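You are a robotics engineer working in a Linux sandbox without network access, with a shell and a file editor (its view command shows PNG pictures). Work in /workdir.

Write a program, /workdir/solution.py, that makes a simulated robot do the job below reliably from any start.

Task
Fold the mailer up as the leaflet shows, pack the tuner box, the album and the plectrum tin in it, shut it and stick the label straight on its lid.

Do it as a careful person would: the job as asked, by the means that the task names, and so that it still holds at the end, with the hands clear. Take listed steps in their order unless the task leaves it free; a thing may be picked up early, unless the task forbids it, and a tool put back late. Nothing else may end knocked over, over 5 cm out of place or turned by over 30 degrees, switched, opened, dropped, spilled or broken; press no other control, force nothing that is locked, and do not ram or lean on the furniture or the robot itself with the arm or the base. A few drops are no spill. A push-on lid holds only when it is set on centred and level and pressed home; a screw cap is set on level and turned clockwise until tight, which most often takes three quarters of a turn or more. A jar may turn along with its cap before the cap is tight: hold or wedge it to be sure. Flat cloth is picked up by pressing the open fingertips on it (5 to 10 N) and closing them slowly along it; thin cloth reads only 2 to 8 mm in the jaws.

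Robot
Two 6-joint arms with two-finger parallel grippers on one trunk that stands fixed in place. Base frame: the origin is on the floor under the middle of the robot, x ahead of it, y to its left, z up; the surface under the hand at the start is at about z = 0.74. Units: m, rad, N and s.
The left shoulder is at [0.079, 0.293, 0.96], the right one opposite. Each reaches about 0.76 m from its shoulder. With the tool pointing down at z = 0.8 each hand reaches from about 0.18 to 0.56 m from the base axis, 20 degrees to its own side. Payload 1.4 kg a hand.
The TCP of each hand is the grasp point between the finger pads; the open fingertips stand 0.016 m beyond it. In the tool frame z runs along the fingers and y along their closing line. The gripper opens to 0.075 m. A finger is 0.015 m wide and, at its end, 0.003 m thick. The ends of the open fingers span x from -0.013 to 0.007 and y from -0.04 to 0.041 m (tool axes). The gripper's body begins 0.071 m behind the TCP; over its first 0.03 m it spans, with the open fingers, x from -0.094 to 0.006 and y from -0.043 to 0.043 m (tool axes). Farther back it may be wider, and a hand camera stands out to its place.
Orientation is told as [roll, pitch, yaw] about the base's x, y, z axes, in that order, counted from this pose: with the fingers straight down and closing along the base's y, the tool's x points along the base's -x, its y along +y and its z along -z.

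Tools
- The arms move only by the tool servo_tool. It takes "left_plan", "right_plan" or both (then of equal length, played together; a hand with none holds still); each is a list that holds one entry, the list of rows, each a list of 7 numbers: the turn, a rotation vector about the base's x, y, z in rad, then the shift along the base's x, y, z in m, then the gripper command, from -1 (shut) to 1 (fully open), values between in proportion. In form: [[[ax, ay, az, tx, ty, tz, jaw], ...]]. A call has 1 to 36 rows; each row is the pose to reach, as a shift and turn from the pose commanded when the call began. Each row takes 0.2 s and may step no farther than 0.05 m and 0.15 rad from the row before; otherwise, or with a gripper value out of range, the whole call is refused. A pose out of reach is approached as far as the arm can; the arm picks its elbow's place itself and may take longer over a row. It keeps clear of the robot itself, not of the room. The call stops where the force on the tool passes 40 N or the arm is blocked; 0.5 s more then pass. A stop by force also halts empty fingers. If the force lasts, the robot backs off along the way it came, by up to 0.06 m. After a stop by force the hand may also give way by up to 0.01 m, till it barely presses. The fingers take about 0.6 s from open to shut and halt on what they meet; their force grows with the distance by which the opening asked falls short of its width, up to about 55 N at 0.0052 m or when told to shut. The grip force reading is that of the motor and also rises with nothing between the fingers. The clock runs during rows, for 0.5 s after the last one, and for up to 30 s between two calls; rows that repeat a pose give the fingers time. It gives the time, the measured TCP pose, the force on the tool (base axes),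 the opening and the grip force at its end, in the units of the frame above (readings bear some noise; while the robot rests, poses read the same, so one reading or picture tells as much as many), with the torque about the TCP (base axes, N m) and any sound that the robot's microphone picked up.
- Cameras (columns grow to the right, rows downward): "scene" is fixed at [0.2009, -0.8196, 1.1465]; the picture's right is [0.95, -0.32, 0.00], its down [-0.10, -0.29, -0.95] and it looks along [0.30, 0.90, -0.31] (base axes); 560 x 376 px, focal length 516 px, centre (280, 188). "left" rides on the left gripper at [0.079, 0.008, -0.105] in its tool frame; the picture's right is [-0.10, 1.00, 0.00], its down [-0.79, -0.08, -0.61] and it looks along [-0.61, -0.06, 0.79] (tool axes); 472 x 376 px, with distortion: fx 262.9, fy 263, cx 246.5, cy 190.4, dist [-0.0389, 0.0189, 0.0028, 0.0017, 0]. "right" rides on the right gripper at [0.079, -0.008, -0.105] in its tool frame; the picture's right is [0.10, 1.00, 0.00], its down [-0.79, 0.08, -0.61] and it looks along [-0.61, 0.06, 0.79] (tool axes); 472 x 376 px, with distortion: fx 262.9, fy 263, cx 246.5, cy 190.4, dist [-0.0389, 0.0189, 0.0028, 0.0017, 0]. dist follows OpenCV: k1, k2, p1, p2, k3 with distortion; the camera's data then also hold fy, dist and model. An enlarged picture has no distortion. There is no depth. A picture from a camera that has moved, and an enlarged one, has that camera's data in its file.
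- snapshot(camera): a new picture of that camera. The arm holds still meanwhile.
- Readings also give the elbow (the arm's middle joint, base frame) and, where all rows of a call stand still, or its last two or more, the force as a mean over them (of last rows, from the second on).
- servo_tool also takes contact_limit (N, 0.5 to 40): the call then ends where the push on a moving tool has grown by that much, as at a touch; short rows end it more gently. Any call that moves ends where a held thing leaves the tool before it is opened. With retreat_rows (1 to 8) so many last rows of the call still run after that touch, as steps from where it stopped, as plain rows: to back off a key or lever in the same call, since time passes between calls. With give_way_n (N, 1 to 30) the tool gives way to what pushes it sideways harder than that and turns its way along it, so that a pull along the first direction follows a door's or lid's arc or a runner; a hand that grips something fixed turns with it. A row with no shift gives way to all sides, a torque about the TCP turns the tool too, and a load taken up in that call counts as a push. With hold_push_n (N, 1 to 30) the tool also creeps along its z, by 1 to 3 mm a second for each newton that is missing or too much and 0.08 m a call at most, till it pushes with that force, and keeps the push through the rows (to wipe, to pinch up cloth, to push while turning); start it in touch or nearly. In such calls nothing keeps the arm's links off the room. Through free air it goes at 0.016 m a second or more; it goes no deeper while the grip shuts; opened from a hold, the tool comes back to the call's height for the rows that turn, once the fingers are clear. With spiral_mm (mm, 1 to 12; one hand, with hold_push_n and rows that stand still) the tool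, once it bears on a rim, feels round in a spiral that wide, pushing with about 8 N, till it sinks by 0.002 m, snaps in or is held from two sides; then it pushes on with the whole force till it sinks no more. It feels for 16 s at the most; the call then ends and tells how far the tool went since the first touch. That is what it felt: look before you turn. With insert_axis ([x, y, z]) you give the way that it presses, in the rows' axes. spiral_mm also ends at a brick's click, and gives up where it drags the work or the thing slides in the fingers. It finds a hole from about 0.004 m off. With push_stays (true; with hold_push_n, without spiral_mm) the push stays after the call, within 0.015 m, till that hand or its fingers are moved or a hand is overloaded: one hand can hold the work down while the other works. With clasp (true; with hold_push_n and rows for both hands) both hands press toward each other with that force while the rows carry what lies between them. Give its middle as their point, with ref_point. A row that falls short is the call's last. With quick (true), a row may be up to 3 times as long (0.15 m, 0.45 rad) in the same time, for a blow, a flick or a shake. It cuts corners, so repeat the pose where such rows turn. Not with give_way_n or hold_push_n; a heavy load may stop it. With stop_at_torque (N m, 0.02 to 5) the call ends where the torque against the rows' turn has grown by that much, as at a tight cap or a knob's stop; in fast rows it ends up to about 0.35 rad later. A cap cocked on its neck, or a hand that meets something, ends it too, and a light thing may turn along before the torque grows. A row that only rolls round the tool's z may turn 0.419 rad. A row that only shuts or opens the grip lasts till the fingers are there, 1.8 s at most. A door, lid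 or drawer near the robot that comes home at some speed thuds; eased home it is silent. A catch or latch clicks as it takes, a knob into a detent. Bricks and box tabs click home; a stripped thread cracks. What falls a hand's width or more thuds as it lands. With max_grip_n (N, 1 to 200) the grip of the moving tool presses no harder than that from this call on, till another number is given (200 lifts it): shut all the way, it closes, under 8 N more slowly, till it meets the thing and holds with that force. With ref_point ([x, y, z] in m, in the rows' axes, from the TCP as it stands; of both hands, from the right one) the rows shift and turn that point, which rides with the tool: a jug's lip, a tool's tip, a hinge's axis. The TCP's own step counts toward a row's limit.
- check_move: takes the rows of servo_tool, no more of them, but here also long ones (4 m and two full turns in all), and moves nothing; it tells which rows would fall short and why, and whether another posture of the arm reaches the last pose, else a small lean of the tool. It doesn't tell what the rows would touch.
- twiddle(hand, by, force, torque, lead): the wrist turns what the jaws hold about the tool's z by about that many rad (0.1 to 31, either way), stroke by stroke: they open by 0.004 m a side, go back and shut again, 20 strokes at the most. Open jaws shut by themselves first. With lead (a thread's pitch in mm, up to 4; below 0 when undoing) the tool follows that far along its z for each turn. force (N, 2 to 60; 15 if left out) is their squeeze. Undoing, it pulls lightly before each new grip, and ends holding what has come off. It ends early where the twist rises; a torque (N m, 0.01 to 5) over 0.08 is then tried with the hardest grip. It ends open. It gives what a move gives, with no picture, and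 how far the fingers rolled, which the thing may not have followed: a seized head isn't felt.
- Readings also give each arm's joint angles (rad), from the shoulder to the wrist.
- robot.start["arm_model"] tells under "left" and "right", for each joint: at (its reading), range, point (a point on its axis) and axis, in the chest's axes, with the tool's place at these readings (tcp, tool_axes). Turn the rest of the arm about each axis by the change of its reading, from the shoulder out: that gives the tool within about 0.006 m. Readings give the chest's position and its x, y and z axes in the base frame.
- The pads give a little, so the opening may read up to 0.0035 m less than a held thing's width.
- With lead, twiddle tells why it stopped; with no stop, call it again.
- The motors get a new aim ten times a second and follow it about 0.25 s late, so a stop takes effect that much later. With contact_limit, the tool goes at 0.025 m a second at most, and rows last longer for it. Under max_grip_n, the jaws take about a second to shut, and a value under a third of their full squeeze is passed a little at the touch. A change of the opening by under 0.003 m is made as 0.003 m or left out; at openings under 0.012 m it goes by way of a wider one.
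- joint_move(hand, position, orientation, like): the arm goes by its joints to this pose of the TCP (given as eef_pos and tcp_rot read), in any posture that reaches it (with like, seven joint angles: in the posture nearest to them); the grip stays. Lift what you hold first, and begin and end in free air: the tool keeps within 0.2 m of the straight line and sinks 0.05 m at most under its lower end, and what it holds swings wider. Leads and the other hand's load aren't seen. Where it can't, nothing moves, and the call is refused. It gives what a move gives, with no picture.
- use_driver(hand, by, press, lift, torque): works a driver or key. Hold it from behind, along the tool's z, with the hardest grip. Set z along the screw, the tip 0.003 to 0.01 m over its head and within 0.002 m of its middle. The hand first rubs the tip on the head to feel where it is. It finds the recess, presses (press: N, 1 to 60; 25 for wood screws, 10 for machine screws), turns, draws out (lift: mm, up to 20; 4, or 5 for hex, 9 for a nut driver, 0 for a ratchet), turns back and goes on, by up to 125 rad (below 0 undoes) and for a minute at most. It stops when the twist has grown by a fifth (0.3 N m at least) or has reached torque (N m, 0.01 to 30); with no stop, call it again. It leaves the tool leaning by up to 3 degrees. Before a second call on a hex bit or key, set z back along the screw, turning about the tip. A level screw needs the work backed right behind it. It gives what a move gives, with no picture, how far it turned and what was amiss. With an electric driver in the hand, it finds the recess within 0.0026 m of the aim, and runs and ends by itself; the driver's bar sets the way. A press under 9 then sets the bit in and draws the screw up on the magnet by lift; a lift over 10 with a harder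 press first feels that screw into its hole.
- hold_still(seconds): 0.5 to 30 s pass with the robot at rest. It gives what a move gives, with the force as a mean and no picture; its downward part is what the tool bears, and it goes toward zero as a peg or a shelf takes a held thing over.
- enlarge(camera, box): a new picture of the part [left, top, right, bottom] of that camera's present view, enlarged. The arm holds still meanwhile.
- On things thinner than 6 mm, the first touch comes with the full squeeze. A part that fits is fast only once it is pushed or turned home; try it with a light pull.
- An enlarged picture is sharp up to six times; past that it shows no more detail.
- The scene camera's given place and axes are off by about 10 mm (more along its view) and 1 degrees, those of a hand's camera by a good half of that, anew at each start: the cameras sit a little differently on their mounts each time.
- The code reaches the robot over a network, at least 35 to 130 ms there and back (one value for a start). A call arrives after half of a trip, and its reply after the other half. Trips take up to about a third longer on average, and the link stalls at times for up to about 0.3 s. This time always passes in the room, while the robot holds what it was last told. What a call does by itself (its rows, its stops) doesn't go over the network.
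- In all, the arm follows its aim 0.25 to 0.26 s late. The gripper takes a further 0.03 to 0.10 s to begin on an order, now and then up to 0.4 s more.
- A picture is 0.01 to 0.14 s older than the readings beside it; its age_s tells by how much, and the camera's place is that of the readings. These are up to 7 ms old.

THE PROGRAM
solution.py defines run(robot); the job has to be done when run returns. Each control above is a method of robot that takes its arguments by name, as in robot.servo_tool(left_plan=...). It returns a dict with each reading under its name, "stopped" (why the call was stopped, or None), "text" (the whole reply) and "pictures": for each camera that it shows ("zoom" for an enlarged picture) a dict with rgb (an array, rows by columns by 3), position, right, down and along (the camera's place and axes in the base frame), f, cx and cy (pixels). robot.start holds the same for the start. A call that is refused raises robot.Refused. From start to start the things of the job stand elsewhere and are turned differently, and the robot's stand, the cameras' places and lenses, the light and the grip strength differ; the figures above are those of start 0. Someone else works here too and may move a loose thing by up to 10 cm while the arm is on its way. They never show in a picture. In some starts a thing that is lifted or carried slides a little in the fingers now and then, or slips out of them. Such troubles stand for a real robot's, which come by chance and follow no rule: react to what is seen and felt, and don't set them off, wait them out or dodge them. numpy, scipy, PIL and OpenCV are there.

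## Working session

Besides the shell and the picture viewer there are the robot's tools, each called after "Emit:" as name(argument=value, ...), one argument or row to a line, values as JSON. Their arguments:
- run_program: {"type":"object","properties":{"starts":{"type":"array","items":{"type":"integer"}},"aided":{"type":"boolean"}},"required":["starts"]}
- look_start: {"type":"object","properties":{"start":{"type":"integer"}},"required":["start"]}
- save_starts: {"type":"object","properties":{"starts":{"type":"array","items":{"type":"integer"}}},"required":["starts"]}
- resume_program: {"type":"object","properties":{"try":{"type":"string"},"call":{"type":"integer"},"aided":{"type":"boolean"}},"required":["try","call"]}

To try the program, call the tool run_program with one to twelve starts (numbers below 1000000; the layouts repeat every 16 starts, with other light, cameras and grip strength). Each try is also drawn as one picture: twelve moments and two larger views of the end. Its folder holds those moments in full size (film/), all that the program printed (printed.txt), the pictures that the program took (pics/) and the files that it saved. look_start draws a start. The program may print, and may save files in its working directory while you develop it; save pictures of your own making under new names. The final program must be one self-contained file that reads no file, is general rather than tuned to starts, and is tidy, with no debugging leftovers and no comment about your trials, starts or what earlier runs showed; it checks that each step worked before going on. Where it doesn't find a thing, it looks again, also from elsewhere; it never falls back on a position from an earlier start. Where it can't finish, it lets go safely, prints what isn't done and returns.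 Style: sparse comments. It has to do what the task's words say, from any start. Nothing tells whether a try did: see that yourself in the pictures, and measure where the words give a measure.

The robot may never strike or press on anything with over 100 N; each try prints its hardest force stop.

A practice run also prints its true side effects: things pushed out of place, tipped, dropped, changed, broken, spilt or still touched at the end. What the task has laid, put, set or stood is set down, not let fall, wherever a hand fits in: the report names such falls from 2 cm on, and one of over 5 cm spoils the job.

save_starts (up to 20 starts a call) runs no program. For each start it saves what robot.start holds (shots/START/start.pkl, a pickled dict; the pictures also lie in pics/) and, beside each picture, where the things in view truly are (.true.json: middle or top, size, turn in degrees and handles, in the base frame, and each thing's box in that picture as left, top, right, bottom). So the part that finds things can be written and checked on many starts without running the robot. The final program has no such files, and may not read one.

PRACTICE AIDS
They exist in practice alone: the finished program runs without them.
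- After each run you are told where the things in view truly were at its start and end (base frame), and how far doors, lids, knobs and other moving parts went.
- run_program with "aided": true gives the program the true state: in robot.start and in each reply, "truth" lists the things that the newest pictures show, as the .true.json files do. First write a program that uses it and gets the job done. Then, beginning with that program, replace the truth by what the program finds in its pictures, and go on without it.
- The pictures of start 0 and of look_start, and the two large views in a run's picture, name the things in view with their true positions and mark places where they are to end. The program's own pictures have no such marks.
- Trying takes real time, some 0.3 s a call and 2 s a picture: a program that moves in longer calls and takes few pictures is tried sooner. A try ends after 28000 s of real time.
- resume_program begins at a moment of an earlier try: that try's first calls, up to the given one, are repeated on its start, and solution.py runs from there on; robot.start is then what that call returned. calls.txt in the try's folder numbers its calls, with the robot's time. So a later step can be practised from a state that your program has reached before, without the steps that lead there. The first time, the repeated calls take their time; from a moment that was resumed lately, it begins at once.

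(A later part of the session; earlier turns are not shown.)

```bash
cd /workdir; cat src/vision.py src/fit.py
```

```text
THICK = 0.003
MID = THICK / 2
TABLE = 0.74


def mirrored(half):
    return half + [(u, -v) for u, v in half[::-1]]


def blank_panels():
    """name: (parent, hinge point, hinge axis, outline) of the flat blank, in mm; u runs to the lid, v left."""
    P = {
        "floor": (None, (0, 0), (1, 0), mirrored([(-66.5, 108), (66.5, 108)])),
        "front": ("floor", (-66.5, 0), (0, 1), mirrored([(-119, 3), (-123, 9), (-129, 10.5), (-129, 105), (-66.5, 105)])),
        "back": ("floor", (66.5, 0), (0, -1), mirrored([(66.5, 105), (129.5, 105)])),
        "lid": ("back", (129.5, 0), (0, -1), mirrored([(129.5, 97), (259, 97)])),
        "tuck": ("lid", (259, 0), (0, -1), mirrored([(259, 92), (301, 91.5), (308.5, 89.5), (314, 84), (316, 77)])),
    }
    ear = [(68.5, 105), (68.5, 160), (71, 165), (76, 167), (107, 167), (125.5, 144), (127.5, 105)]
    wing = [(132.5, 97), (137, 112), (149, 127), (165, 140), (185, 150), (233, 150), (251, 97)]
    for s, n in ((1, "l"), (-1, "r")):
        def side(points, k=1):
            return [(k * u, s * v) for u, v in points]
        P["outer_" + n] = ("floor", (0, 108 * s), (s, 0), side([(-66.5, 108), (-66.5, 171.2), (66.5, 171.2), (66.5, 108)]))
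        P["top_" + n] = ("outer_" + n, (0, 171.2 * s), (s, 0), side([(-63, 171.2), (-63, 178), (63, 178), (63, 171.2)]))
        P["inner_" + n] = ("top_" + n, (0, 178 * s), (s, 0), side([(-62, 178), (-60.5, 240), (60.5, 240), (62, 178)]))
        P["fear_" + n] = ("front", (-98, 105 * s), (s, 0), side(ear, -1))
        P["bear_" + n] = ("back", (98, 105 * s), (s, 0), side(ear))
        P["wing_" + n] = ("lid", (193, 97 * s), (s, 0), side(wing))
    return {n: (p, np.array([*h, MID * 1000]) / 1000, unit([*a, 0]), np.array(o) / 1000) for n, (p, h, a, o) in P.items()}


PANELS = blank_panels()
SLOTS = [np.array([(a * 19.3, b * 99.5), (a * 47.7, b * 99.5), (a * 47.7, b * 104), (a * 19.3, b * 104)]) / 1000
         for a in (-1, 1) for b in (-1, 1)]


def panel_poses(angles):
    out = {}
    for n, (parent, point, axis, _) in PANELS.items():
        out[n] = np.eye(4) if parent is None else out[parent] @ turn(axis, point, angles.get(n, 0.0))
    return out


def inside(poly, pts):
    a, b = poly[:, None], np.roll(poly, -1, 0)[:, None]
    x, y = pts[None, :, 0], pts[None, :, 1]
    cross = (a[..., 1] > y) != (b[..., 1] > y)
    at = a[..., 0] + (y - a[..., 1]) * (b[..., 0] - a[..., 0]) / (b[..., 1] - a[..., 1] + 1e-12)
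    return (cross & (x < at)).sum(0) % 2 == 1


def rim_points(step=0.005):
    """Points round each panel: panel, place, direction along the rim, direction away from the card, cut or crease."""
    rows = []
    for n, poly, sense in [(n, p[3], 1) for n, p in PANELS.items()] + [("floor", s, -1) for s in SLOTS]:
        for a, b in zip(poly, np.roll(poly, -1, 0)):
            t = unit(b - a)
            out = np.array([t[1], -t[0]])
            out = out * sense * (-1 if inside(poly, ((a + b) / 2 + 1e-4 * out)[None])[0] else 1)
            k = max(1, round(np.linalg.norm(b - a) / step))
            pts = a + (b - a) * ((np.arange(k) + 0.5) / k)[:, None]
            joined = np.any([inside(p[3], pts + 0.0006 * out) for p in PANELS.values()], 0) & (sense > 0)
            rows += [(NAMES.index(n), [*p, MID], [*t, 0], [*out, 0], not j) for p, j in zip(pts, joined)]
    return [np.array(c) for c in zip(*rows)]


def half_planes(outline):
    hull = cv2.convexHull(outline.astype(np.float32))[:, 0]
    t = np.roll(hull, -1, 0) - hull
    n = np.c_[t[:, 1], -t[:, 0]] / np.linalg.norm(t, axis=1)[:, None]
    return np.resize(np.c_[n, -np.sum(n * hull, 1)], (10, 3))


def carries(a, b):
    return b is not None and (a == b or carries(a, PANELS[b][0]))


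NAMES = list(PANELS)
RIM_PANEL, RIM_AT, RIM_ALONG, RIM_OUT, RIM_CUT = rim_points()
OUTLINES = [np.c_[p[3], np.full(len(p[3]), MID)] for p in PANELS.values()]
BOUNDS = np.array([half_planes(p[3]) for p in PANELS.values()])
CARRIES = np.array([[carries(a, b) for b in NAMES] for a in NAMES])


class View:
    """A picture with its camera; T is the camera's pose as the robot reports it."""

    def __init__(self, pic):
        self.rgb = np.asarray(pic["rgb"])
        U, _, V = np.linalg.svd(np.array([pic["right"], pic["down"], pic["along"]]).T)
        self.T = pose(U @ V, pic["position"])
        self.f = np.array([pic["f"], pic.get("fy", pic["f"])])
        self.c = np.array([pic["cx"], pic["cy"]]) - 0.5
        self.dist = np.array(pic.get("dist", [0.0] * 5), float)
        self.size = np.array(self.rgb.shape[1::-1])
        im = cv2.GaussianBlur(self.rgb.astype(np.float32), (0, 0), 0.6)
        self.im = im
        self.yellow = np.minimum(im[..., 0], im[..., 1] * 1.25) - 1.6 * im[..., 2]
        self.blocked = np.zeros(self.rgb.shape[:2], np.uint8)

    def project(self, Q):
        """Pixels of points given in the camera's frame."""
        p = Q[..., :2] / np.maximum(Q[..., 2:], 1e-3)
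        x, y = p[..., 0], p[..., 1]
        k1, k2, p1, p2, _ = self.dist
        r = np.minimum(x * x + y * y, 2.5)
        g = 1 + k1 * r + k2 * r * r
        p = np.stack([x * g + 2 * p1 * x * y + p2 * (r + 2 * x * x), y * g + p1 * (r + 2 * y * y) + 2 * p2 * x * y], -1)
        return p * self.f + self.c

    def rays(self, px):
        K = np.array([[self.f[0], 0, self.c[0]], [0, self.f[1], self.c[1]], [0, 0, 1]])
        p = cv2.undistortPoints(np.asarray(px, float).reshape(-1, 1, 2), K, self.dist).reshape(-1, 2)
        return np.c_[p, np.ones(len(p))]

    def sample(self, im, px):
        px = np.asarray(px, np.float32)
        grid = px if px.ndim == 3 else px[None]
        out = cv2.remap(im, grid[..., 0], grid[..., 1], cv2.INTER_LINEAR, borderMode=cv2.BORDER_REPLICATE)
        return out if px.ndim == 3 else out[0]

    def free(self, px, margin=3):
        ok = np.all((px > margin) & (px < self.size - 1 - margin), -1)
        return ok & (self.sample(self.blocked, np.clip(px, -9, 999)) == 0)


def frames(C, angles):
    return C @ np.array(list(panel_poses(angles).values()))


def each(F, P):
    return np.einsum("nij,nj->ni", F[:, :3, :3], P) + F[:, :3, 3]


def silhouette(view, F, shrink=1):
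    """The pixels that the mailer covers, for F = its panels' poses in the camera's frame."""
    mask = np.zeros(view.size[::-1] // shrink, np.uint8)
    Q = [app(T, outline) for T, outline in zip(F, OUTLINES)]
    px = (np.clip(view.project(np.vstack(Q)), -4000, 4000) + 0.5) / shrink - 0.5
    for q, p in zip(Q, np.split(np.round(px * 16).astype(np.int32), np.cumsum([len(q) for q in Q]))):
        if q[:, 2].min() > 0.01:
            cv2.fillConvexPoly(mask, p, 1, shift=4)
    return mask


def visible_edges(view, F, which=None):
    """Where a camera should see card end: panel, place on it, pixel, and the normal there that leads off the card."""
    i = np.arange(len(RIM_PANEL)) if which is None else np.flatnonzero(which[RIM_PANEL])
    eyes = -np.einsum("pji,pj->pi", F[:, :3, :3], F[:, :3, 3])
    sight = eyes[RIM_PANEL[i]] - RIM_AT[i]
    sight /= np.linalg.norm(sight, axis=1)[:, None]
    cut = RIM_CUT[i] & (np.sum(sight * RIM_OUT[i], 1) > 0.2)
    face = np.r_[np.sign(sight[:, 2]), -np.sign(sight[cut, 2])]
    i, keep, cut = np.r_[i, i[cut]], np.r_[cut | (np.abs(sight[:, 2]) > 0.1), cut[cut]], np.r_[cut, cut[cut]]
    panel, at = RIM_PANEL[i], RIM_AT[i] + MID * face[:, None] * Z
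    Q = each(F[panel], at)
    px = view.project(Q)
    keep &= (Q[:, 2] > 0.03) & view.free(px)
    i, panel, at, Q, px, face, cut = [a[keep] for a in (i, panel, at, Q, px, face, cut)]
    if not len(i):
        return panel, at, px, px
    ray = Q @ F[:, :3, :3]
    t = (MID - eyes[:, 2:]) / (ray[..., 2] + 1e-12)
    hit = eyes[:, None] + t[..., None] * ray
    hit[..., 2] = 1
    hidden = (t > 0) & ((1 - t) * np.linalg.norm(Q, axis=1) > 0.0025) & ((hit @ BOUNDS.transpose(0, 2, 1)).max(2) < 0)
    hidden[panel, np.arange(len(panel))] = False
    along = view.project(each(F[panel], at + 1e-4 * RIM_ALONG[i])) - px
    off = view.project(each(F[panel], at + 1e-4 * np.where(cut[:, None], -face[:, None] * Z, RIM_OUT[i]))) - px
    normal = np.c_[along[:, 1], -along[:, 0]] / (np.linalg.norm(along, axis=1)[:, None] + 1e-12)
    normal *= np.sign(np.sum(normal * off, 1))[:, None]
    mask, step = silhouette(view, F), (2 + 0.002 * view.f[0] / Q[:, 2:]) * normal
    keep = ~hidden.any(0) & (view.sample(mask, px - step) > 0) & (cut | (view.sample(mask, px + step) == 0))
    return panel[keep], at[keep], px[keep], normal[keep]


def find_steps(view, px, normal, reach):
    """Along each normal, the nearest clear step from card to something else."""
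    if not len(px):
        return px, np.zeros(0, bool)
    s = np.arange(-reach - 2, reach + 2.01, 0.5)
    line = px[:, None] + s[None, :, None] * normal[:, None]
    y = view.sample(view.yellow, line)
    drop = (y[:, :-4] - y[:, 4:]) / (np.maximum(y[:, :-4], 0) + 25) * (y[:, :-4] > 12)
    slope = (y[:, :-4] - y[:, 4:]) * (drop > 0.2) * view.free(line[:, 2:-2], 1)
    s = s[2:-2]
    k = np.clip(np.argmax(slope * np.exp(-0.5 * (s / (0.6 * reach)) ** 2), 1), 1, len(s) - 2)
    i = np.arange(len(px))
    for _ in range(3):
        k = np.clip(k + (slope[i, k + 1] > slope[i, k]) - (slope[i, k - 1] > slope[i, k]), 1, len(s) - 2)
    a, b, c = slope[i, k - 1], slope[i, k], slope[i, k + 1]
    sub = np.clip(0.25 * (c - a) / np.maximum(2 * b - a - c, 1e-6), -0.5, 0.5)
    return px + (s[k] + sub)[:, None] * normal, b > 0


def nudge(T, x):
    return T @ pose(rv(x[3:6]), x[:3])


def fit_view(view, C0, angles, reaches=(24, 14, 8, 5, 3), sigma=(0.02, 0.08)):
    """The mailer's pose in one camera's frame, its covariance and the share of edges found."""
    x, scale = np.zeros(6), np.repeat(sigma, 3)
    for reach in reaches:
        panel, at, px, normal = visible_edges(view, frames(nudge(C0, x), angles))
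        if len(px) < 30:
            return C0, np.diag(scale ** 2), 0.0
        seen, ok = find_steps(view, px, normal, reach)
        P, seen, normal = each(frames(np.eye(4), angles)[panel[ok]], at[ok]), seen[ok], normal[ok]

        def res(x):
            return np.r_[np.sum((view.project(app(nudge(C0, x), P)) - seen) * normal, 1), x / scale]
        r = least_squares(res, x, loss="cauchy", f_scale=reach / 5, x_scale=scale, max_nfev=15)
        x = r.x
    return nudge(C0, x), 4 * np.linalg.inv(r.jac.T @ r.jac + np.diag(scale ** -2.0)), np.sum(np.abs(r.fun[:-6]) < 1) / len(px)


def card_mask(view):
    r, g, b = np.moveaxis(view.im, 2, 0)
    warm = (r > 60) & (r > 0.9 * g) & (g > 0.55 * r) & (b < 0.8 * g) & (view.blocked == 0)
    if warm.sum() < 500:
        return warm, warm
    ratio = np.clip(b / (g + 1), 0, 1)
    cut = cv2.threshold((ratio[warm] * 255).astype(np.uint8), 0, 1, cv2.THRESH_OTSU)[0] / 255
    card = warm & (ratio < np.clip(cut, 0.3, 0.52))
    return card, warm & ~card


def find_blank(view, step=0.004):
    """Coarse pose of the flat blank on the table, by matching its shape against the yellow."""
    x, y = np.meshgrid(np.arange(-0.1, 1.05, step), np.arange(-0.7, 0.6, step), indexing="ij")
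    Q = app(inv(view.T), np.stack([x, y, 0 * x + TABLE + THICK], -1))
    px = view.project(Q)
    card, table = card_mask(view)
    seen = view.free(px) & (Q[..., 2] > 0.05) & (np.linalg.norm(Q[..., :2], axis=-1) < 1.3 * Q[..., 2])
    votes = (view.sample(card.astype(np.float32) - table, px) * seen).astype(np.float32)
    n, best = int(0.34 / step), (-np.inf, None)
    for yaw in np.arange(-60, 61, 3) * D:
        R, shape = rv(Z * yaw), np.zeros((2 * n + 1, 2 * n + 1), np.float32)
        for p in PANELS.values():
            cv2.fillPoly(shape, [np.round(((p[3] @ R[:2, :2].T)[:, ::-1] / step + n) * 16).astype(np.int32)], 1, shift=4)
        score = cv2.matchTemplate(votes, shape, cv2.TM_CCORR)
        i, j = np.unravel_index(score.argmax(), score.shape)
        if score[i, j] > best[0]:
            best = score[i, j], pose(R, [x[i + n, 0], y[0, j + n], TABLE])
    return best[1]


FINGER_OUTLINE = np.array([[5.6, 18.5, -54], [5.3, 7.8, -27.7], [5, 3.3, -0.6], [5, 0.5, 0], [-7.3, 0.5, 0], [-32.7, 1.2, -30]]) / 1000


def finger_edges(view, camera, width, reach):
    """The fingers' silhouettes: model points, where they are seen and the normals there."""
    P, along = [], []
    for s in (-1, 1):
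        W = (FINGER_OUTLINE + [0, width / 2, 0]) * [1, s, 1]
        for a, b, n in zip(W, W[1:], (10, 12, 2, 4, 14)):
            P.append(a + (b - a) * ((np.arange(n) + 0.5) / n)[:, None])
            along.append(np.tile(unit(b - a) * s, (n, 1)))
    P, along, C = np.vstack(P), np.vstack(along), inv(camera)
    px = view.project(app(C, P))
    t = view.project(app(C, P + 1e-4 * along)) - px
    normal = np.c_[-t[:, 1], t[:, 0]] / np.linalg.norm(t, axis=1)[:, None]
    s = np.arange(-reach - 1.5, reach + 1.51, 0.5)
    y = view.sample(view.im.mean(2), px[:, None] + s[None, :, None] * normal[:, None])
    slope = y[:, 4:] - y[:, :-4]
    slope, s = slope * (slope > 0.25 * y[:, 4:]), s[2:-2]
    i, k = np.arange(len(px)), np.clip(slope.argmax(1), 1, len(s) - 2)
    a, b, c = slope[i, k - 1], slope[i, k], slope[i, k + 1]
    sub = np.clip(0.25 * (c - a) / np.maximum(2 * b - a - c, 1e-6), -0.5, 0.5)
    return P[b > 8], (px + (s[k] + sub)[:, None] * normal)[b > 8], normal[b > 8]


MOUNT_SIGMA = np.array([0.0035, 0.0035, 0.006, 0.007, 0.007, 0.007])


def fit_mount(views):
    """The hand camera's mount error, from where the open fingers appear in its pictures."""
    x = np.zeros(6)
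    for reach in (16, 10, 5, 3, 2):
        found = [(v, *finger_edges(v, nudge(v.on_hand, x), v.width, reach)) for v in views]

        def res(x):
            e = [np.sum((v.project(app(inv(nudge(v.on_hand, x)), P)) - seen) * n, 1) for v, P, seen, n in found]
            return np.r_[np.concatenate(e) * 2 / np.sqrt(len(views)), x / MOUNT_SIGMA]
        x = least_squares(res, x, loss="cauchy", f_scale=reach / 2.5, x_scale=MOUNT_SIGMA).x
    return x


def block(view, solids, grow=4):
    """Marks the pixels that these convex pieces hide."""
    mask = np.zeros_like(view.blocked)
    for S in solids:
        Q = app(inv(view.T), S)
        Q = Q[Q[:, 2] > 0.02]
        if len(Q) > 2:
            cv2.fillConvexPoly(mask, cv2.convexHull(np.clip(view.project(Q), -3000, 3000).astype(np.int32)), 1)
    view.blocked |= cv2.dilate(mask, np.ones((2 * grow + 1,) * 2, np.uint8))


def on_table(M, x):
    """M shifted along the base's x and y and turned about its own middle."""
    return pose(rv(Z * x[2]) @ M[:3, :3], M[:3, 3] + [x[0], x[1], 0])


class Fit:
    """The mailer's place and hinge angles, fitted to several pictures at once."""

    def __init__(self, views, M, angles):
        self.views, self.M, self.angles = views, M, dict(angles)
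        self.M0, self.angles0 = M, dict(angles)
        self.errors = np.zeros((len(views), 6))  # of each camera's place
        self.votes = []
        for v in views:
            card, table = card_mask(v)
            votes = (1.4 * card - 0.6 * table - 0.4) * (v.blocked == 0)
            w, h = v.size // 2
            scale = np.linalg.norm(v.T[:3, 3] - M[:3, 3]) / v.f[0] / 0.005
            self.votes.append(cv2.resize(votes[:2 * h, :2 * w], (w, h), interpolation=cv2.INTER_AREA) * (2 * scale) ** 2)

    def camera(self, k):
        """From the base frame to that of a camera."""
        T, e = self.views[k].T, self.errors[k]
        return inv(pose(rv(e[3:]) @ T[:3, :3], T[:3, 3] + e[:3]))

    def cover(self, F):
        return sum(votes[silhouette(v, self.camera(k) @ F, 2) > 0].sum() for k, (v, votes) in enumerate(zip(self.views, self.votes)))

    def hits(self, F, which=None, reach=2.5):
        """For each edge point that should show: its panel and whether it does."""
        found = []
        for k, v in enumerate(self.views):
            panel, _, px, normal = visible_edges(v, self.camera(k) @ F, which)
            seen, ok = find_steps(v, px, normal, reach)
            found.append(np.c_[panel, ok & (np.linalg.norm(seen - px, axis=1) < reach - 0.3)])
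        return np.vstack(found).T

    def search_place(self, step):
        P = frames(np.eye(4), self.angles)
        moves = [np.multiply(m, [1, 1, 6]) for m in np.array(list(np.ndindex(3, 3, 3))) - 1 if 0 < np.abs(m).sum() < 3]
        best = self.cover(self.M @ P)
        while step > 0.002:
            score, M = max(((self.cover(M @ P), M) for M in (on_table(self.M, step * m) for m in moves)), key=lambda c: c[0])
            if score > best:
                best, self.M = score, M
            else:
                step /= 2

    def search_angle(self, name, low, high):
        which, scores = CARRIES[NAMES.index(name)], []
        trials = np.arange(low, high + 1, 3) * D
        for a in trials:
            F = frames(self.M, {**self.angles, name: a})
            scores.append(0.3 * self.cover(F) + np.sum(self.hits(F, which, 3.5)[1] - 0.35) - 3 * abs(a - self.angles0[name]))
        self.angles[name] = self.angles0[name] = trials[np.argmax(np.convolve(np.pad(scores, 1, "edge"), [1, 2, 1], "valid"))]

    def refine(self, reaches, loose, place=0.03):
        """Least squares on the edges; loose gives the doubt in each angle."""
        n, views = len(NAMES), self.views
        doubts = [([0.003] * 3 + [0.006] * 3) if v.arm else ([0.001] * 3 + [0.001] * 3) for v in views]
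        sigma = np.r_[place, place, 8 * place, [loose.get(m, 1.5 * D) for m in NAMES], np.ravel(doubts)]
        for reach in reaches:
            F = frames(self.M, self.angles)
            hinges = each(F, np.array([p[1] for p in PANELS.values()]))
            axes = np.einsum("nij,nj->ni", F[:, :3, :3], [p[2] for p in PANELS.values()])
            axes[0] = 0
            rows, misses = [], []
            for k, v in enumerate(views):
                C = self.camera(k)
                panel, at, px, normal = visible_edges(v, C @ F)
                seen, ok = find_steps(v, px, normal, reach)
                panel, P, px, seen, normal = panel[ok], each(F[panel[ok]], at[ok]), px[ok], seen[ok], normal[ok]
                g = np.stack([np.sum((v.project(app(C, P + 1e-5 * e)) - px) * normal, 1) / 1e-5 for e in (X, Y, Z)], 1)
                J = np.zeros((len(P), len(sigma)))
                J[:, :2], J[:, 2] = g[:, :2], np.cross(P - self.M[:3, 3], g)[:, 2]
                J[:, 3:3 + n] = np.sum(np.cross(axes, P[:, None] - hinges) * g[:, None], 2) * CARRIES.T[panel]
                J[:, 3 + n + 6 * k:9 + n + 6 * k] = -np.c_[g, np.cross(P - v.T[:3, 3], g)]
                rows.append(J)
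                misses.append(np.sum((seen - px) * normal, 1))
            J, miss = np.vstack(rows), np.concatenate(misses)
            E = self.M[:3, :3] @ self.M0[:3, :3].T
            x = np.r_[(self.M - self.M0)[:2, 3], np.arctan2(E[1, 0], E[0, 0]), [self.angles[m] - self.angles0[m] for m in NAMES], self.errors.ravel()]
            dx = np.zeros(len(x))
            for scale in (reach, reach / 2, reach / 4, reach / 4):
                w = 1 / (1 + ((miss - J @ dx) / scale) ** 2) ** 2 / (4 + (reach / 3) ** 2)
                H = J.T @ (J * w[:, None]) + np.diag(sigma ** -2.0)
                dx = np.linalg.solve(H, J.T @ (w * miss) - x / sigma ** 2)
            self.M, self.errors = on_table(self.M, dx), self.errors + dx[3 + n:].reshape(-1, 6)
            self.angles = {m: self.angles[m] + d for m, d in zip(NAMES, dx[3:])}
        self.doubt = dict(zip(NAMES, np.sqrt(np.diag(np.linalg.inv(H)))[3:]))
        panel, ok = self.hits(frames(self.M, self.angles))
        self.share = ok.sum() / (len(ok) + 10)
        self.support = {m: ok[panel == k].sum() / (np.sum(panel == k) + 3) for k, m in enumerate(NAMES)}

    def run(self, ranges, step=0.016):
        """ranges gives the least and greatest angle (degrees) of the hinges that may have moved."""
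        loose = {m: 6 * D for m in ranges}
        for reaches in ((14, 9, 6, 4), (6, 4, 3, 3)):
            if step:
                self.search_place(step)
            for m in sorted(ranges, key=NAMES.index):
                self.search_angle(m, *ranges[m])
            if step:
                self.search_place(step / 2)
            self.refine(reaches, loose)
            step = 0
        return self
```

```bash
cd /workdir; cat src/plan.py src/world.py; cat lib.py lay.py
```

```text
def surface(solid, step):
    """Points on the edges and faces of a piece given by two four-cornered ends."""
    a, b = solid[:4], solid[4:]
    spans = (a[0] - a[2], b[0] - b[2]), (a[0] - a[1], b[0] - b[1]), a - b
    i, j, k = np.meshgrid(*[np.linspace(0, 1, int(np.linalg.norm(s, axis=1).max() / step) + 2) for s in spans])
    on = (i % 1 == 0) | (j % 1 == 0) | (k % 1 == 0)
    i, j, k = i[on, None], j[on, None], k[on, None]
    ends = [(1 - i) * ((1 - j) * e[0] + j * e[1]) + i * ((1 - j) * e[2] + j * e[3]) for e in (a, b)]
    return (1 - k) * ends[0] + k * ends[1]


def panel_points(outline, step=0.011):
    rim = [a + (b - a) * t for a, b in zip(outline, np.roll(outline, -1, 0))
           for t in np.linspace(0, 1, int(np.linalg.norm(b - a) / 0.007) + 1, endpoint=False)]
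    grid = np.stack(np.meshgrid(*map(np.arange, outline.min(0) + step / 2, outline.max(0), (step, step))), -1).reshape(-1, 2)
    P = np.vstack([rim, grid[inside(outline, grid)]])
    return np.c_[P, np.full(len(P), MID)]


PANEL_POINTS = {n: panel_points(p[3]) for n, p in PANELS.items()}
STAND_POINTS = surface(np.array(slab(0.11, 0.15, -0.42, 0.42, 0.835) + slab(0.11, 0.15, -0.42, 0.42, 0.895)), 0.02)
WRIST = np.array([-0.044, 0, -0.182])
NOTHING = np.zeros((0, 3))


def box_distance(P, low, high):
    d = np.maximum(np.subtract(low, P), P - high)
    return np.linalg.norm(np.maximum(d, 0), axis=-1) + np.minimum(d.max(-1), 0)


def rod_distance(P, a, b):
    a, d = a[:, None], (b - a)[:, None]
    t = np.clip(np.sum((P - a) * d, -1) / np.sum(d * d, -1), 0, 1)
    return np.linalg.norm(P - a - t[..., None] * d, axis=-1)


def arm_distance(R, t, joints, width, points):
    """Distances of points from the hand and forearm, for a batch of postures."""
    P = (points - t[:, None]) @ R
    x, y, z = P[..., 0], np.abs(P[..., 1]) - width / 2, P[..., 2]
    cuts = np.array(FINGER[::-1]).T
    sides = np.stack([x - 0.006, 0.72 * (np.interp(z, cuts[0], cuts[1]) - x), -y, y - np.interp(z, cuts[0], cuts[2]), z, -0.085 - z], -1)
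    finger = np.linalg.norm(np.maximum(sides, 0), axis=-1) + np.minimum(sides.max(-1), 0)
    half = max(0.046, width / 2 + 0.03)
    wrist = t + R @ WRIST
    return np.min([
        finger, box_distance(P, (-0.098, -half, -0.11), (0.006, half, -0.085)),
        box_distance(P, (-0.02, -0.02, -0.15), (0.11, 0.02, -0.115)),
        rod_distance(points, t + R @ [-0.05, 0, -0.125], wrist) - 0.038,
        rod_distance(points, wrist, joints[:, 3]) - 0.045, np.linalg.norm(points - joints[:, 3:4], axis=-1) - 0.06,
        rod_distance(points, joints[:, 3], joints[:, 2]) - 0.042], 0)


def arm_points(arm, q, width):
    R, t, joints, _ = arm.chain.batch(q[None])
    T, wrist = pose(R[0], t[0]), t[0] + R[0] @ WRIST
    rods = [(app(T, [-0.05, 0, -0.125]), wrist, 0.038), (wrist, joints[0, 3], 0.045), (joints[0, 3], joints[0, 2], 0.042)]
    return np.vstack([app(T, surface(s, 0.028)) for s in hand_solids(width)]
                     + [a + (b - a) * k + r * BALL for a, b, r in rods for k in (0, 0.33, 0.67, 1)] + [joints[0, 3] + 0.06 * BALL])


class Aim:
    """What one waypoint asks: the hand's point `on` at `at`, leanings (tool axis, direction, weight) and room."""

    def __init__(self, at, on=(0, 0, 0), leans=(), opening=0.0, push=NO_PUSH, things=NOTHING, other=NOTHING,
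                 firm=1.0, room=0.014, touch=True):
        self.at, self.on, self.leans, self.opening = np.array(at, float), np.array(on, float), leans, opening
        self.push, self.things, self.firm, self.room, self.touch = np.array(push, float), things, firm, room, touch
        self.robot = np.vstack([STAND_POINTS, other])
        self.robot_room = np.r_[np.full(len(STAND_POINTS), 0.025), np.full(len(other), 0.05)]
        self.corners = np.vstack(hand_solids(opening))


def motor_angles(arm, Q, push):
    R, t, joints, axes = arm.chain.batch(Q)
    return Q - arm.zero + np.cross(axes, t[:, None] - joints) @ push / KP


def aim_errors(arm, aim, q):
    """Weighted shortfalls of one waypoint at q and at small steps from it."""
    Q = q + np.vstack([np.zeros(6), 1e-4 * np.eye(6)])
    R, t, joints, _ = arm.chain.batch(Q)
    motor = motor_angles(arm, Q, aim.push)
    out = [(t + R @ aim.on - aim.at) * aim.firm / 0.001]
    out += [(R @ a - b) * w if np.ndim(b) else ((R @ a)[:, 2:] - b) * w for a, b, w in aim.leans]
    out.append(np.maximum(np.maximum(arm.chain.lo - motor, motor - arm.chain.hi) + 0.09, 0) * 60)
    out.append(np.maximum(Q[:, 2:3] - 2.65, 0) * 15 + np.maximum(0.95 - np.minimum(Q, motor)[:, 2:3], 0) * 25)
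    lowest = TABLE + (np.minimum(-0.25 * aim.corners[:, 2] - 0.006, 0.014) if aim.touch else aim.room)
    out.append(np.maximum(lowest - (aim.corners @ R[:, 2].T).T - t[:, 2:], 0) / 0.003)
    reach = np.linalg.norm(aim.things - t[0] - R[0] @ aim.on, axis=1)
    room = np.clip(0.35 * reach - 0.009, -0.008 if aim.touch else aim.room, aim.room)
    for state, points, room, scale in (((R, t, joints), aim.things, room, 0.004),
                                       (arm.chain.batch(motor)[:3], aim.robot, aim.robot_room, 0.003)):
        short = room - arm_distance(*[s[:1] for s in state], aim.opening, points)[0]
        worst = np.argsort(-short)[:min(np.sum(short > 0), 40)]
        weight = 1 / (scale * (1 + 0.25 * np.arange(len(worst))))
        out.append((room[worst] - arm_distance(*state, aim.opening, points[worst])) * weight)
    out = np.hstack(out)
    return out[0], (out[1:] - out[0]).T / 1e-4


def solve(arm, aims, Q, smooth=2.0, rounds=25, fixed=()):
    """Joint angles that best meet a row of aims, and what they still cost."""
    n = len(aims)
    S = np.kron(np.diff(np.eye(n), axis=0), np.eye(6)) * smooth
    S = S.T @ S
    free = np.array([k not in fixed for k in range(n)])

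    def weigh(Q):
        parts = [aim_errors(arm, a, q) if f else (np.zeros(6), 1e5 * np.eye(6)) for a, q, f in zip(aims, Q, free)]
        return sum(e @ e for e, _ in parts) + Q.ravel() @ S @ Q.ravel(), parts
    (cost, parts), damp = weigh(Q), 100.0
    for _ in range(rounds):
        H, g = S + damp * np.eye(6 * n), S @ Q.ravel()
        for k, (e, J) in enumerate(parts):
            H[6 * k:6 * k + 6, 6 * k:6 * k + 6] += J.T @ J
            g[6 * k:6 * k + 6] += J.T @ e
        step = np.linalg.solve(H, -g).reshape(n, 6)
        new = Q + step / np.maximum(1, np.abs(step).max(1, keepdims=True) / 0.3)
        for _ in range(2):
            new[free] = pull_in(arm, aims, new, [(e + J @ d)[:3] for (e, J), d in zip(parts, new - Q)])[free]
        trial = weigh(new)
        if trial[0] < cost:
            done = cost - trial[0] < 0.004 * cost + 0.01 and damp < 50
            Q, (cost, parts), damp = new, trial, max(damp / 4, 0.5)
            if done:
                break
        elif damp > 2e4:
            break
        else:
            damp *= 6
    return Q, [e @ e for e, _ in parts], cost


def pull_in(arm, aims, Q, errors):
    """Takes the curvature out of a step, so that each point lies where the linear step meant it to."""
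    R, t, joints, axes = arm.chain.batch(Q)
    p = t + np.einsum("kij,kj->ki", R, [a.on for a in aims])
    want = np.array([a.at + e * 0.001 / a.firm for a, e in zip(aims, errors)])
    J = np.cross(axes, p[:, None] - joints)
    return Q + (J @ np.linalg.solve(J.transpose(0, 2, 1) @ J + 1e-4 * np.eye(3), (want - p)[..., None]))[..., 0]


class Plan:
    """The cheapest of several ways (lists of aims) to do one thing."""

    def __init__(self, arm, choices, seeds=((0, -1.3), (0, 0), (0, 1.3)), smooth=2.0):
        self.arm, starts = arm, []
        for k, aims in enumerate(choices):
            bare = [Aim(a.at, a.on, a.leans, a.opening, a.push, firm=a.firm) for a in aims]
            d = aims[0].at - arm.chain.point[0]
            for swing, roll in seeds:
                Q = [np.array([-arm.side * np.arctan2(d[1], d[0]), 0.4, 1.5, 1.0, np.pi / 2 + swing, roll])]
                for a in bare:
                    Q.append(solve(arm, [a], Q[-1][None], rounds=12)[0][0])
                Q = np.array(Q[1:])
                if all(j != k or np.abs(Q - P).max() > 0.25 for _, j, P in starts):
                    Q, _, cost = solve(arm, aims, Q, smooth, 6)
                    starts.append((cost, k, Q))
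        ends = [(solve(arm, choices[k], Q, smooth), k) for _, k, Q in sorted(starts, key=lambda s: s[0])[:3]]
        (self.Q, self.costs, self.cost), self.choice = min(ends, key=lambda e: e[0][2])
        self.aims = choices[self.choice]
        self.poses = [arm.chain.fk(q) for q in self.Q]

    def swept(self, which=slice(None)):
        """The points that this arm's motors are told to pass."""
        return np.vstack([arm_points(self.arm, motor_angles(self.arm, q[None], a.push)[0], a.opening)
                          for q, a in zip(self.Q[which], self.aims[which])])


def clearance(arm, Q, width, points):
    return arm_distance(*arm.chain.batch(Q)[:3], width, points).min(1) if len(points) else np.ones(len(Q))


def between(Q, n):
    return np.vstack([np.linspace(a, b, n, endpoint=False) for a, b in zip(Q, Q[1:])] + [Q[-1]])


def route(arm, q0, q1, opening, things, other, room=0.025):
    """Postures that lead from q0 to q1 clear of everything, and the least room they leave."""
    A, B = arm.chain.fk(q0)[:3, 3], arm.chain.fk(q1)[:3, 3]
    n = int(np.clip(max(np.linalg.norm(B - A) / 0.03, np.abs(q1 - q0).max() / 0.2), 3, 12)) + 2
    t = np.linspace(0, 1, n)[:, None]
    ends = clearance(arm, np.array([q0, q1]), opening, things)
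    best = (-np.inf, None)
    for bulge in ([0, 0, 0.02], [0, 0, 0.08], [-0.06, 0, 0.08], [-0.03, 0.1 * arm.side, 0.08], [0, 0, 0.16]):
        P = A + t * (B - A) + np.sqrt(np.abs(np.sin(np.pi * t))) * bulge
        Q = q0 + t * (q1 - q0)
        Q[1:-1] = [arm.chain.ik(pose(arm.chain.fk(q)[:3, :3], p), q, 0.1)[0] for q, p in zip(Q[1:-1], P[1:-1])]
        aims = [Aim(p, opening=opening, things=things, other=other, firm=0.02, room=room, touch=False) for p in P]
        Q = solve(arm, aims, Q, 6.0, 12, (0, n - 1))[0]
        fine = between(Q, 3)
        least = min(clearance(arm, fine, opening, things).min() - min(ends.min(), 0.012) + 0.012,
                    clearance(arm, fine[2:-2], opening, aims[0].robot).min() + 0.002)
        best = max(best, (least, Q), key=lambda b: b[0])
        if least > 0.009:
            break
    return best[1], best[0]


class Failed(Exception):
    """A step could not be done."""


STAND = np.array(slab(-0.12, 0.15, -0.42, 0.42, 0.835) + slab(-0.12, 0.15, -0.42, 0.42, 0.895))


class World(Body):
    """The robot with its cameras and what it knows of the mailer."""

    def __init__(self, robot):
        super().__init__(robot)
        self.M = None  # the mailer's floor on the table
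        self.angles = dict.fromkeys(PANELS, 0.0)
        self.scene_fix = np.zeros(6)
        self.lenses = {c: self.view_of(c, pic) for c, pic in robot.start["pictures"].items()}

    def picture(self, camera, box=None):
        r = self.robot.snapshot(camera=camera) if box is None else self.robot.enlarge(camera=camera, box=box)
        return self.view_of(camera, next(iter(r["pictures"].values())))

    def view_of(self, camera, pic):
        view = View(pic)
        view.arm = self.arms.get(camera)
        view.nominal = view.T
        if view.arm:
            view.on_hand, view.width = inv(view.arm.reported) @ view.T, view.arm.width
            view.q = view.arm.q - view.arm.zero
        self.place_view(view)
        return view

    def place_view(self, view):
        arm = view.arm
        view.T = arm.chain.fk(view.q + arm.zero) @ nudge(view.on_hand, arm.mount) if arm else nudge(view.nominal, self.scene_fix)
        view.blocked[:] = 0
        for a in self.arms.values():
            hand, links = a.solids()
            block(view, hand[:-2] if a is arm else hand + links, 5)
        if not arm:
            block(view, [STAND])

    def zoom(self, camera, points, margin=0.02):
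        """An enlarged picture that takes in these points; None if the camera faces elsewhere."""
        full, arm = self.lenses[camera], self.arms.get(camera)
        Q = app(inv(arm.at @ nudge(full.on_hand, arm.mount) if arm else nudge(full.nominal, self.scene_fix)), np.array(points))
        px = full.project(Q)
        shown = (Q[:, 2] > 0.03) & np.all((px > 0) & (px < full.size), 1)
        if shown.mean() < 0.25:
            return None
        px = px[shown]
        half = np.ptp(px, axis=0) / 2 + margin / Q[shown, 2].mean() * full.f[0]
        half = min(max(np.max(half / full.size), 0.085), 0.5) * full.size
        mid = np.clip((px.max(0) + px.min(0)) / 2, half, full.size - half)
        return self.picture(camera, None if half[0] > 0.45 * full.size[0] else [int(v) for v in (*(mid - half), *(mid + half))])

    def views(self, points, margin=0.03):
        return [v for v in (self.zoom(c, points, margin) for c in self.lenses) if v]

    def look(self, step=0.008, **ranges):
        """Brings the mailer's place and angles up to date; ranges are those of the hinges that may have moved."""
        reach = [self.corners(**{n: r[k] * D for n, r in ranges.items()}) for k in (0, 1)]
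        fit = Fit(self.views(np.vstack(reach + [self.corners()])), self.M, self.angles).run(ranges, step)
        self.M, self.angles = fit.M, fit.angles
        return fit

    def corners(self, **angles):
        return np.vstack([app(T, P) for T, P in zip(frames(self.M, {**self.angles, **angles}), OUTLINES)])

    def calibrate(self, sights):
        """Joint zero errors of both arms and the blank's place, from hand pictures of the flat blank."""
        M0 = self.M

        def unpack(x):
            return nudge(M0, [x[0], x[1], x[2], 0, 0, x[3]]), {self.left: x[4:10], self.right: x[10:16]}

        weights = []
        for view, C, cov in sights:
            tip = app(inv(C) @ inv(view.on_hand), [0, 0, -0.1])
            G = np.block([[np.eye(3), np.cross(np.eye(3), tip)], [np.zeros((3, 3)), np.eye(3)]])
            noise = G @ np.diag([0.0008] * 3 + [0.003] * 3) ** 2 @ G.T
            weights.append(np.linalg.cholesky(np.linalg.inv(cov + noise)).T)
        scale = np.r_[0.05, 0.05, 0.001, 0.2, [0.025] * 12, [0.004] * 6]

        def mount(arm, x):
            turned = x[16:19] if arm is self.left else x[19:22]
            m = arm.mount + np.r_[0, 0, 0, turned]
            m[:3] -= np.cross(turned, [0, 0, 0.13])
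            return m

        def res(x):
            M, zero = unpack(x)
            e = []
            for (view, C, _), W in zip(sights, weights):
                T = view.arm.chain.fk(view.q + zero[view.arm]) @ nudge(view.on_hand, mount(view.arm, x))
                E = inv(C) @ inv(T) @ M
                e.append(W @ np.r_[E[:3, 3], logr(E[:3, :3])])
            return np.r_[np.concatenate(e), x / scale]
        r = least_squares(res, np.zeros(22), loss="soft_l1", x_scale=scale)
        self.M, zero = unpack(r.x)
        return zero, {a: mount(a, r.x) for a in zero}, np.median(np.abs(r.fun[:-22]))

    def survey(self):
        """Finds the blank and calibrates the arms and cameras on it."""
        L, R = self.left, self.right
        self.move({a: Way(self.home(a), 0.075) for a in (L, R)})
        sights, views = [], {L: [], R: []}
        for a in (R, L):
            self.move({a: Way(tool([-0.25, -0.25 * a.side, -1], [-1, 0.35 * a.side, 0], [0.35, 0.04 * a.side, 0.93]))})
            views[a].append(self.picture(a.name))
            view = views[a][0]
            a.mount = fit_mount(views[a])
            self.place_view(view)
            C, cov, share = fit_view(view, inv(view.T) @ find_blank(view), {})
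            if share > 0.4:
                sights.append((view, C, cov))
            self.move({a: Way(self.home(a))})
        if not sights:
            raise Failed("the blank was not found")
        M = sights[0][0].T @ sights[0][1]
        self.M = pose(rv(Z * np.arctan2(M[1, 0], M[0, 0])), [*M[:2, 3], TABLE])
        for a in (R, L):
            s = a.side
            for z, x, p in (([0.1, -0.2, -1], [-1, 0.1, 0], [0.03, 0.10, 0.10]), ([0.3, -0.3, -1], [-0.1, 1, 0], [0.0, -0.03, 0.10]),
                            ([0.5, -0.6, -1], [0.4, 1, 0], [0.1, 0.02, 0.13]), ([0, -0.7, -1], [-1, 0.2, 0], [0.06, 0.03, 0.10]),
                            ([-0.1, 0.1, -1], [-0.5, -1, 0], [0.0, 0.16, 0.11])):
                flip = [1, s, 1]
                place = app(self.M, np.multiply(p, flip))
                place[:2] = max(place[0], 0.33), s * max(s * place[1], -0.05)
                T = tool(np.multiply(z, flip), np.multiply(x, flip), place)
                if a.chain.ik(T, margin=0.08)[1] > 1e-3:
                    continue
                self.move({a: Way(T)})
                view = self.picture(a.name)
                views[a].append(view)
                C, cov, share = fit_view(view, inv(view.T) @ self.M, {})
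                if share < 0.5:
                    C, cov, share = fit_view(view, inv(view.T) @ find_blank(view), {})
                if share > 0.45:
                    sights.append((view, C, cov))
            self.move({a: Way(self.home(a))})
            a.mount = fit_mount(views[a])
        self.sights = sights
        zero, mount, self.misfit = self.calibrate(sights)
        for a in (L, R):
            a.zero, a.mount = zero[a], mount[a]
            a.read(self.reply)
            a.rest()
        self.calibrate_scene()
        self.shares = len(sights)

    def calibrate_scene(self):
        view = self.zoom("scene", self.corners(), 0.04)
        best = (0, None)
        for C0 in (inv(view.T) @ self.M, inv(view.T) @ find_blank(view)):
            C, _, share = fit_view(view, C0, {}, sigma=(0.03, 0.03))
            best = max(best, (share, C), key=lambda b: b[0])
        self.scene_share = best[0]
        if best[0] > 0.3:
            E = inv(view.nominal) @ self.M @ inv(best[1])
            self.scene_fix = np.r_[E[:3, 3], logr(E[:3, :3])]

    def home(self, a):
        return tool([0, 0, -1], [-1, 0.3 * a.side, 0], [0.33, 0.27 * a.side, 0.95])
import pickle,glob,os,sys,json,time
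for _n in open('/workdir/srcs').read().split(): exec(open('/workdir/'+_n).read())
np.set_printoptions(suppress=True,linewidth=200,precision=2)
def log(*a): print(*a)
def draw(view,C,angles,sc=1):
    im=cv2.resize(view.rgb[:,:,::-1],None,fx=sc,fy=sc,interpolation=cv2.INTER_CUBIC)
    n,at,px,nm=visible_edges(view,frames(C,angles))
    for p in px: cv2.circle(im,tuple(np.round((p+0.5)*sc-0.5).astype(int).tolist()),1,(255,0,0),-1)
    return im
def mont(ims,cols,out='/workdir/pics/m.png'):
    H=max(i.shape[0] for i in ims);W=max(i.shape[1] for i in ims)
    M=np.zeros((H*((len(ims)+cols-1)//cols),W*cols,3),np.uint8)
    for k,i in enumerate(ims): M[k//cols*H:k//cols*H+i.shape[0],k%cols*W:k%cols*W+i.shape[1]]=i
    cv2.imwrite(out,M)
def sketch(items,M,views=('top','side','front'),S=900,W=400,H=380,label=''):
    """items: list of ('arm',arm,q,width) / ('box',M,angles) / ('pts',P)"""
    out=[]
    for vw in views:
        A={'top':np.array([[0,-1,0],[-1,0,0]]),'side':np.array([[1,0,0],[0,0,-1]]),'front':np.array([[0,-1,0],[0,0,-1]])}[vw]
        c={'top':[0.04,0,0],'side':[0.03,0,0.16],'front':[0,0,0.16]}[vw]
        im=np.full((H,W,3),255,np.uint8)
        px=lambda P:np.round(((app(inv(M),P)-c)@A.T*S+[W/2,H/2])*16).astype(np.int32)
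        for it in items:
            if it[0]=='box':
                for n,T in panel_poses(it[2]).items():
                    o=PANELS[n][3]; cv2.polylines(im,[px(app(it[1]@T,np.c_[o,0*o[:,0]+MID]))],True,(0,140,200),1,cv2.LINE_AA,4)
            elif it[0]=='pts':
                for p in px(it[1]): cv2.circle(im,tuple((p//16).tolist()),0,(90,90,90),-1)
            else:
                h,l=it[1].solids(it[2],it[3])
                for s in h+l[2:]: cv2.polylines(im,[cv2.convexHull(px(s))],True,(200,0,0) if it[1].side>0 else (0,130,0),1,cv2.LINE_AA,4)
        cv2.putText(im,label,(3,14),0,0.45,(0,0,0)); cv2.rectangle(im,(0,0),(W-1,H-1),(150,150,150)); out.append(im)
    return out
def offline(start=3):
    class Rb: pass
    r=Rb(); r.start=pickle.load(open(f'/workdir/shots/{start}/start.pkl','rb'))
    return globals().get('Job',World)(r)
def pshow(p,M):
    for a,T,c,q in zip(p.aims,p.poses,p.costs,p.Q):
        R=M[:3,:3].T@T[:3,:3]
        print('  at',(app(inv(M),a.at)*1000).round(0),'z',R[:,2],'x',R[:,0],'cost %.1f'%c,'q',(q/D).round(0))
def shot(path):
    d=pickle.load(open(path,'rb')); b=restore(d['state']); cam=d['kw']['camera']
    class Rb:
        def snapshot(s,**k): return {'pictures':{0:d['pic']}}
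        enlarge=snapshot
    b.robot=Rb(); v=b.picture(cam); v.truth=d['truth']; return b,v
from lib import *
def layout(s):
    T={}
    for f in glob.glob(f'/workdir/shots/{s}/pics/*.true.json'):
        for t in json.load(open(f))['things']: T[t['name']]=t
    return T
def setup(s,b=None):
    b=b or offline(s); T=layout(s); b.G=np.eye(4); cheat(b,list(T.values())); return b
if __name__=='__main__':
    ims=[]
    for s in range(16):
        b=setup(s); im=np.full((270,400,3),255,np.uint8)
        px=lambda P:np.round((np.c_[-P[:,1],-P[:,0]]*380+[200,320])*16).astype(np.int32)
        for n,T in panel_poses({}).items():
            o=PANELS[n][3]; cv2.polylines(im,[px(app(b.M@T,np.c_[o,0*o[:,0]]))],True,(0,140,200),1,cv2.LINE_AA,4)
        for n,it in b.items.items(): cv2.polylines(im,[cv2.convexHull(px(it.corners()))],True,(0,130,0),1,cv2.LINE_AA,4)
        if len(b.fixed):
            for p in px(b.fixed): cv2.circle(im,tuple((p//16).tolist()),0,(90,90,90),-1)
            cv2.polylines(im,[cv2.convexHull(px(Block(b.label,[0.076,0.114,0.001]).corners()))],True,(0,0,255),1,cv2.LINE_AA,4)
        cv2.line(im,(0,320-57),(400,320-57),(0,0,0)); cv2.line(im,(200,250),(200,270),(0,0,0))
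        cv2.putText(im,str(s),(3,14),0,0.45,(0,0,0)); cv2.rectangle(im,(0,0),(399,269),(150,150,150)); ims.append(im)
    mont(ims,4)
```

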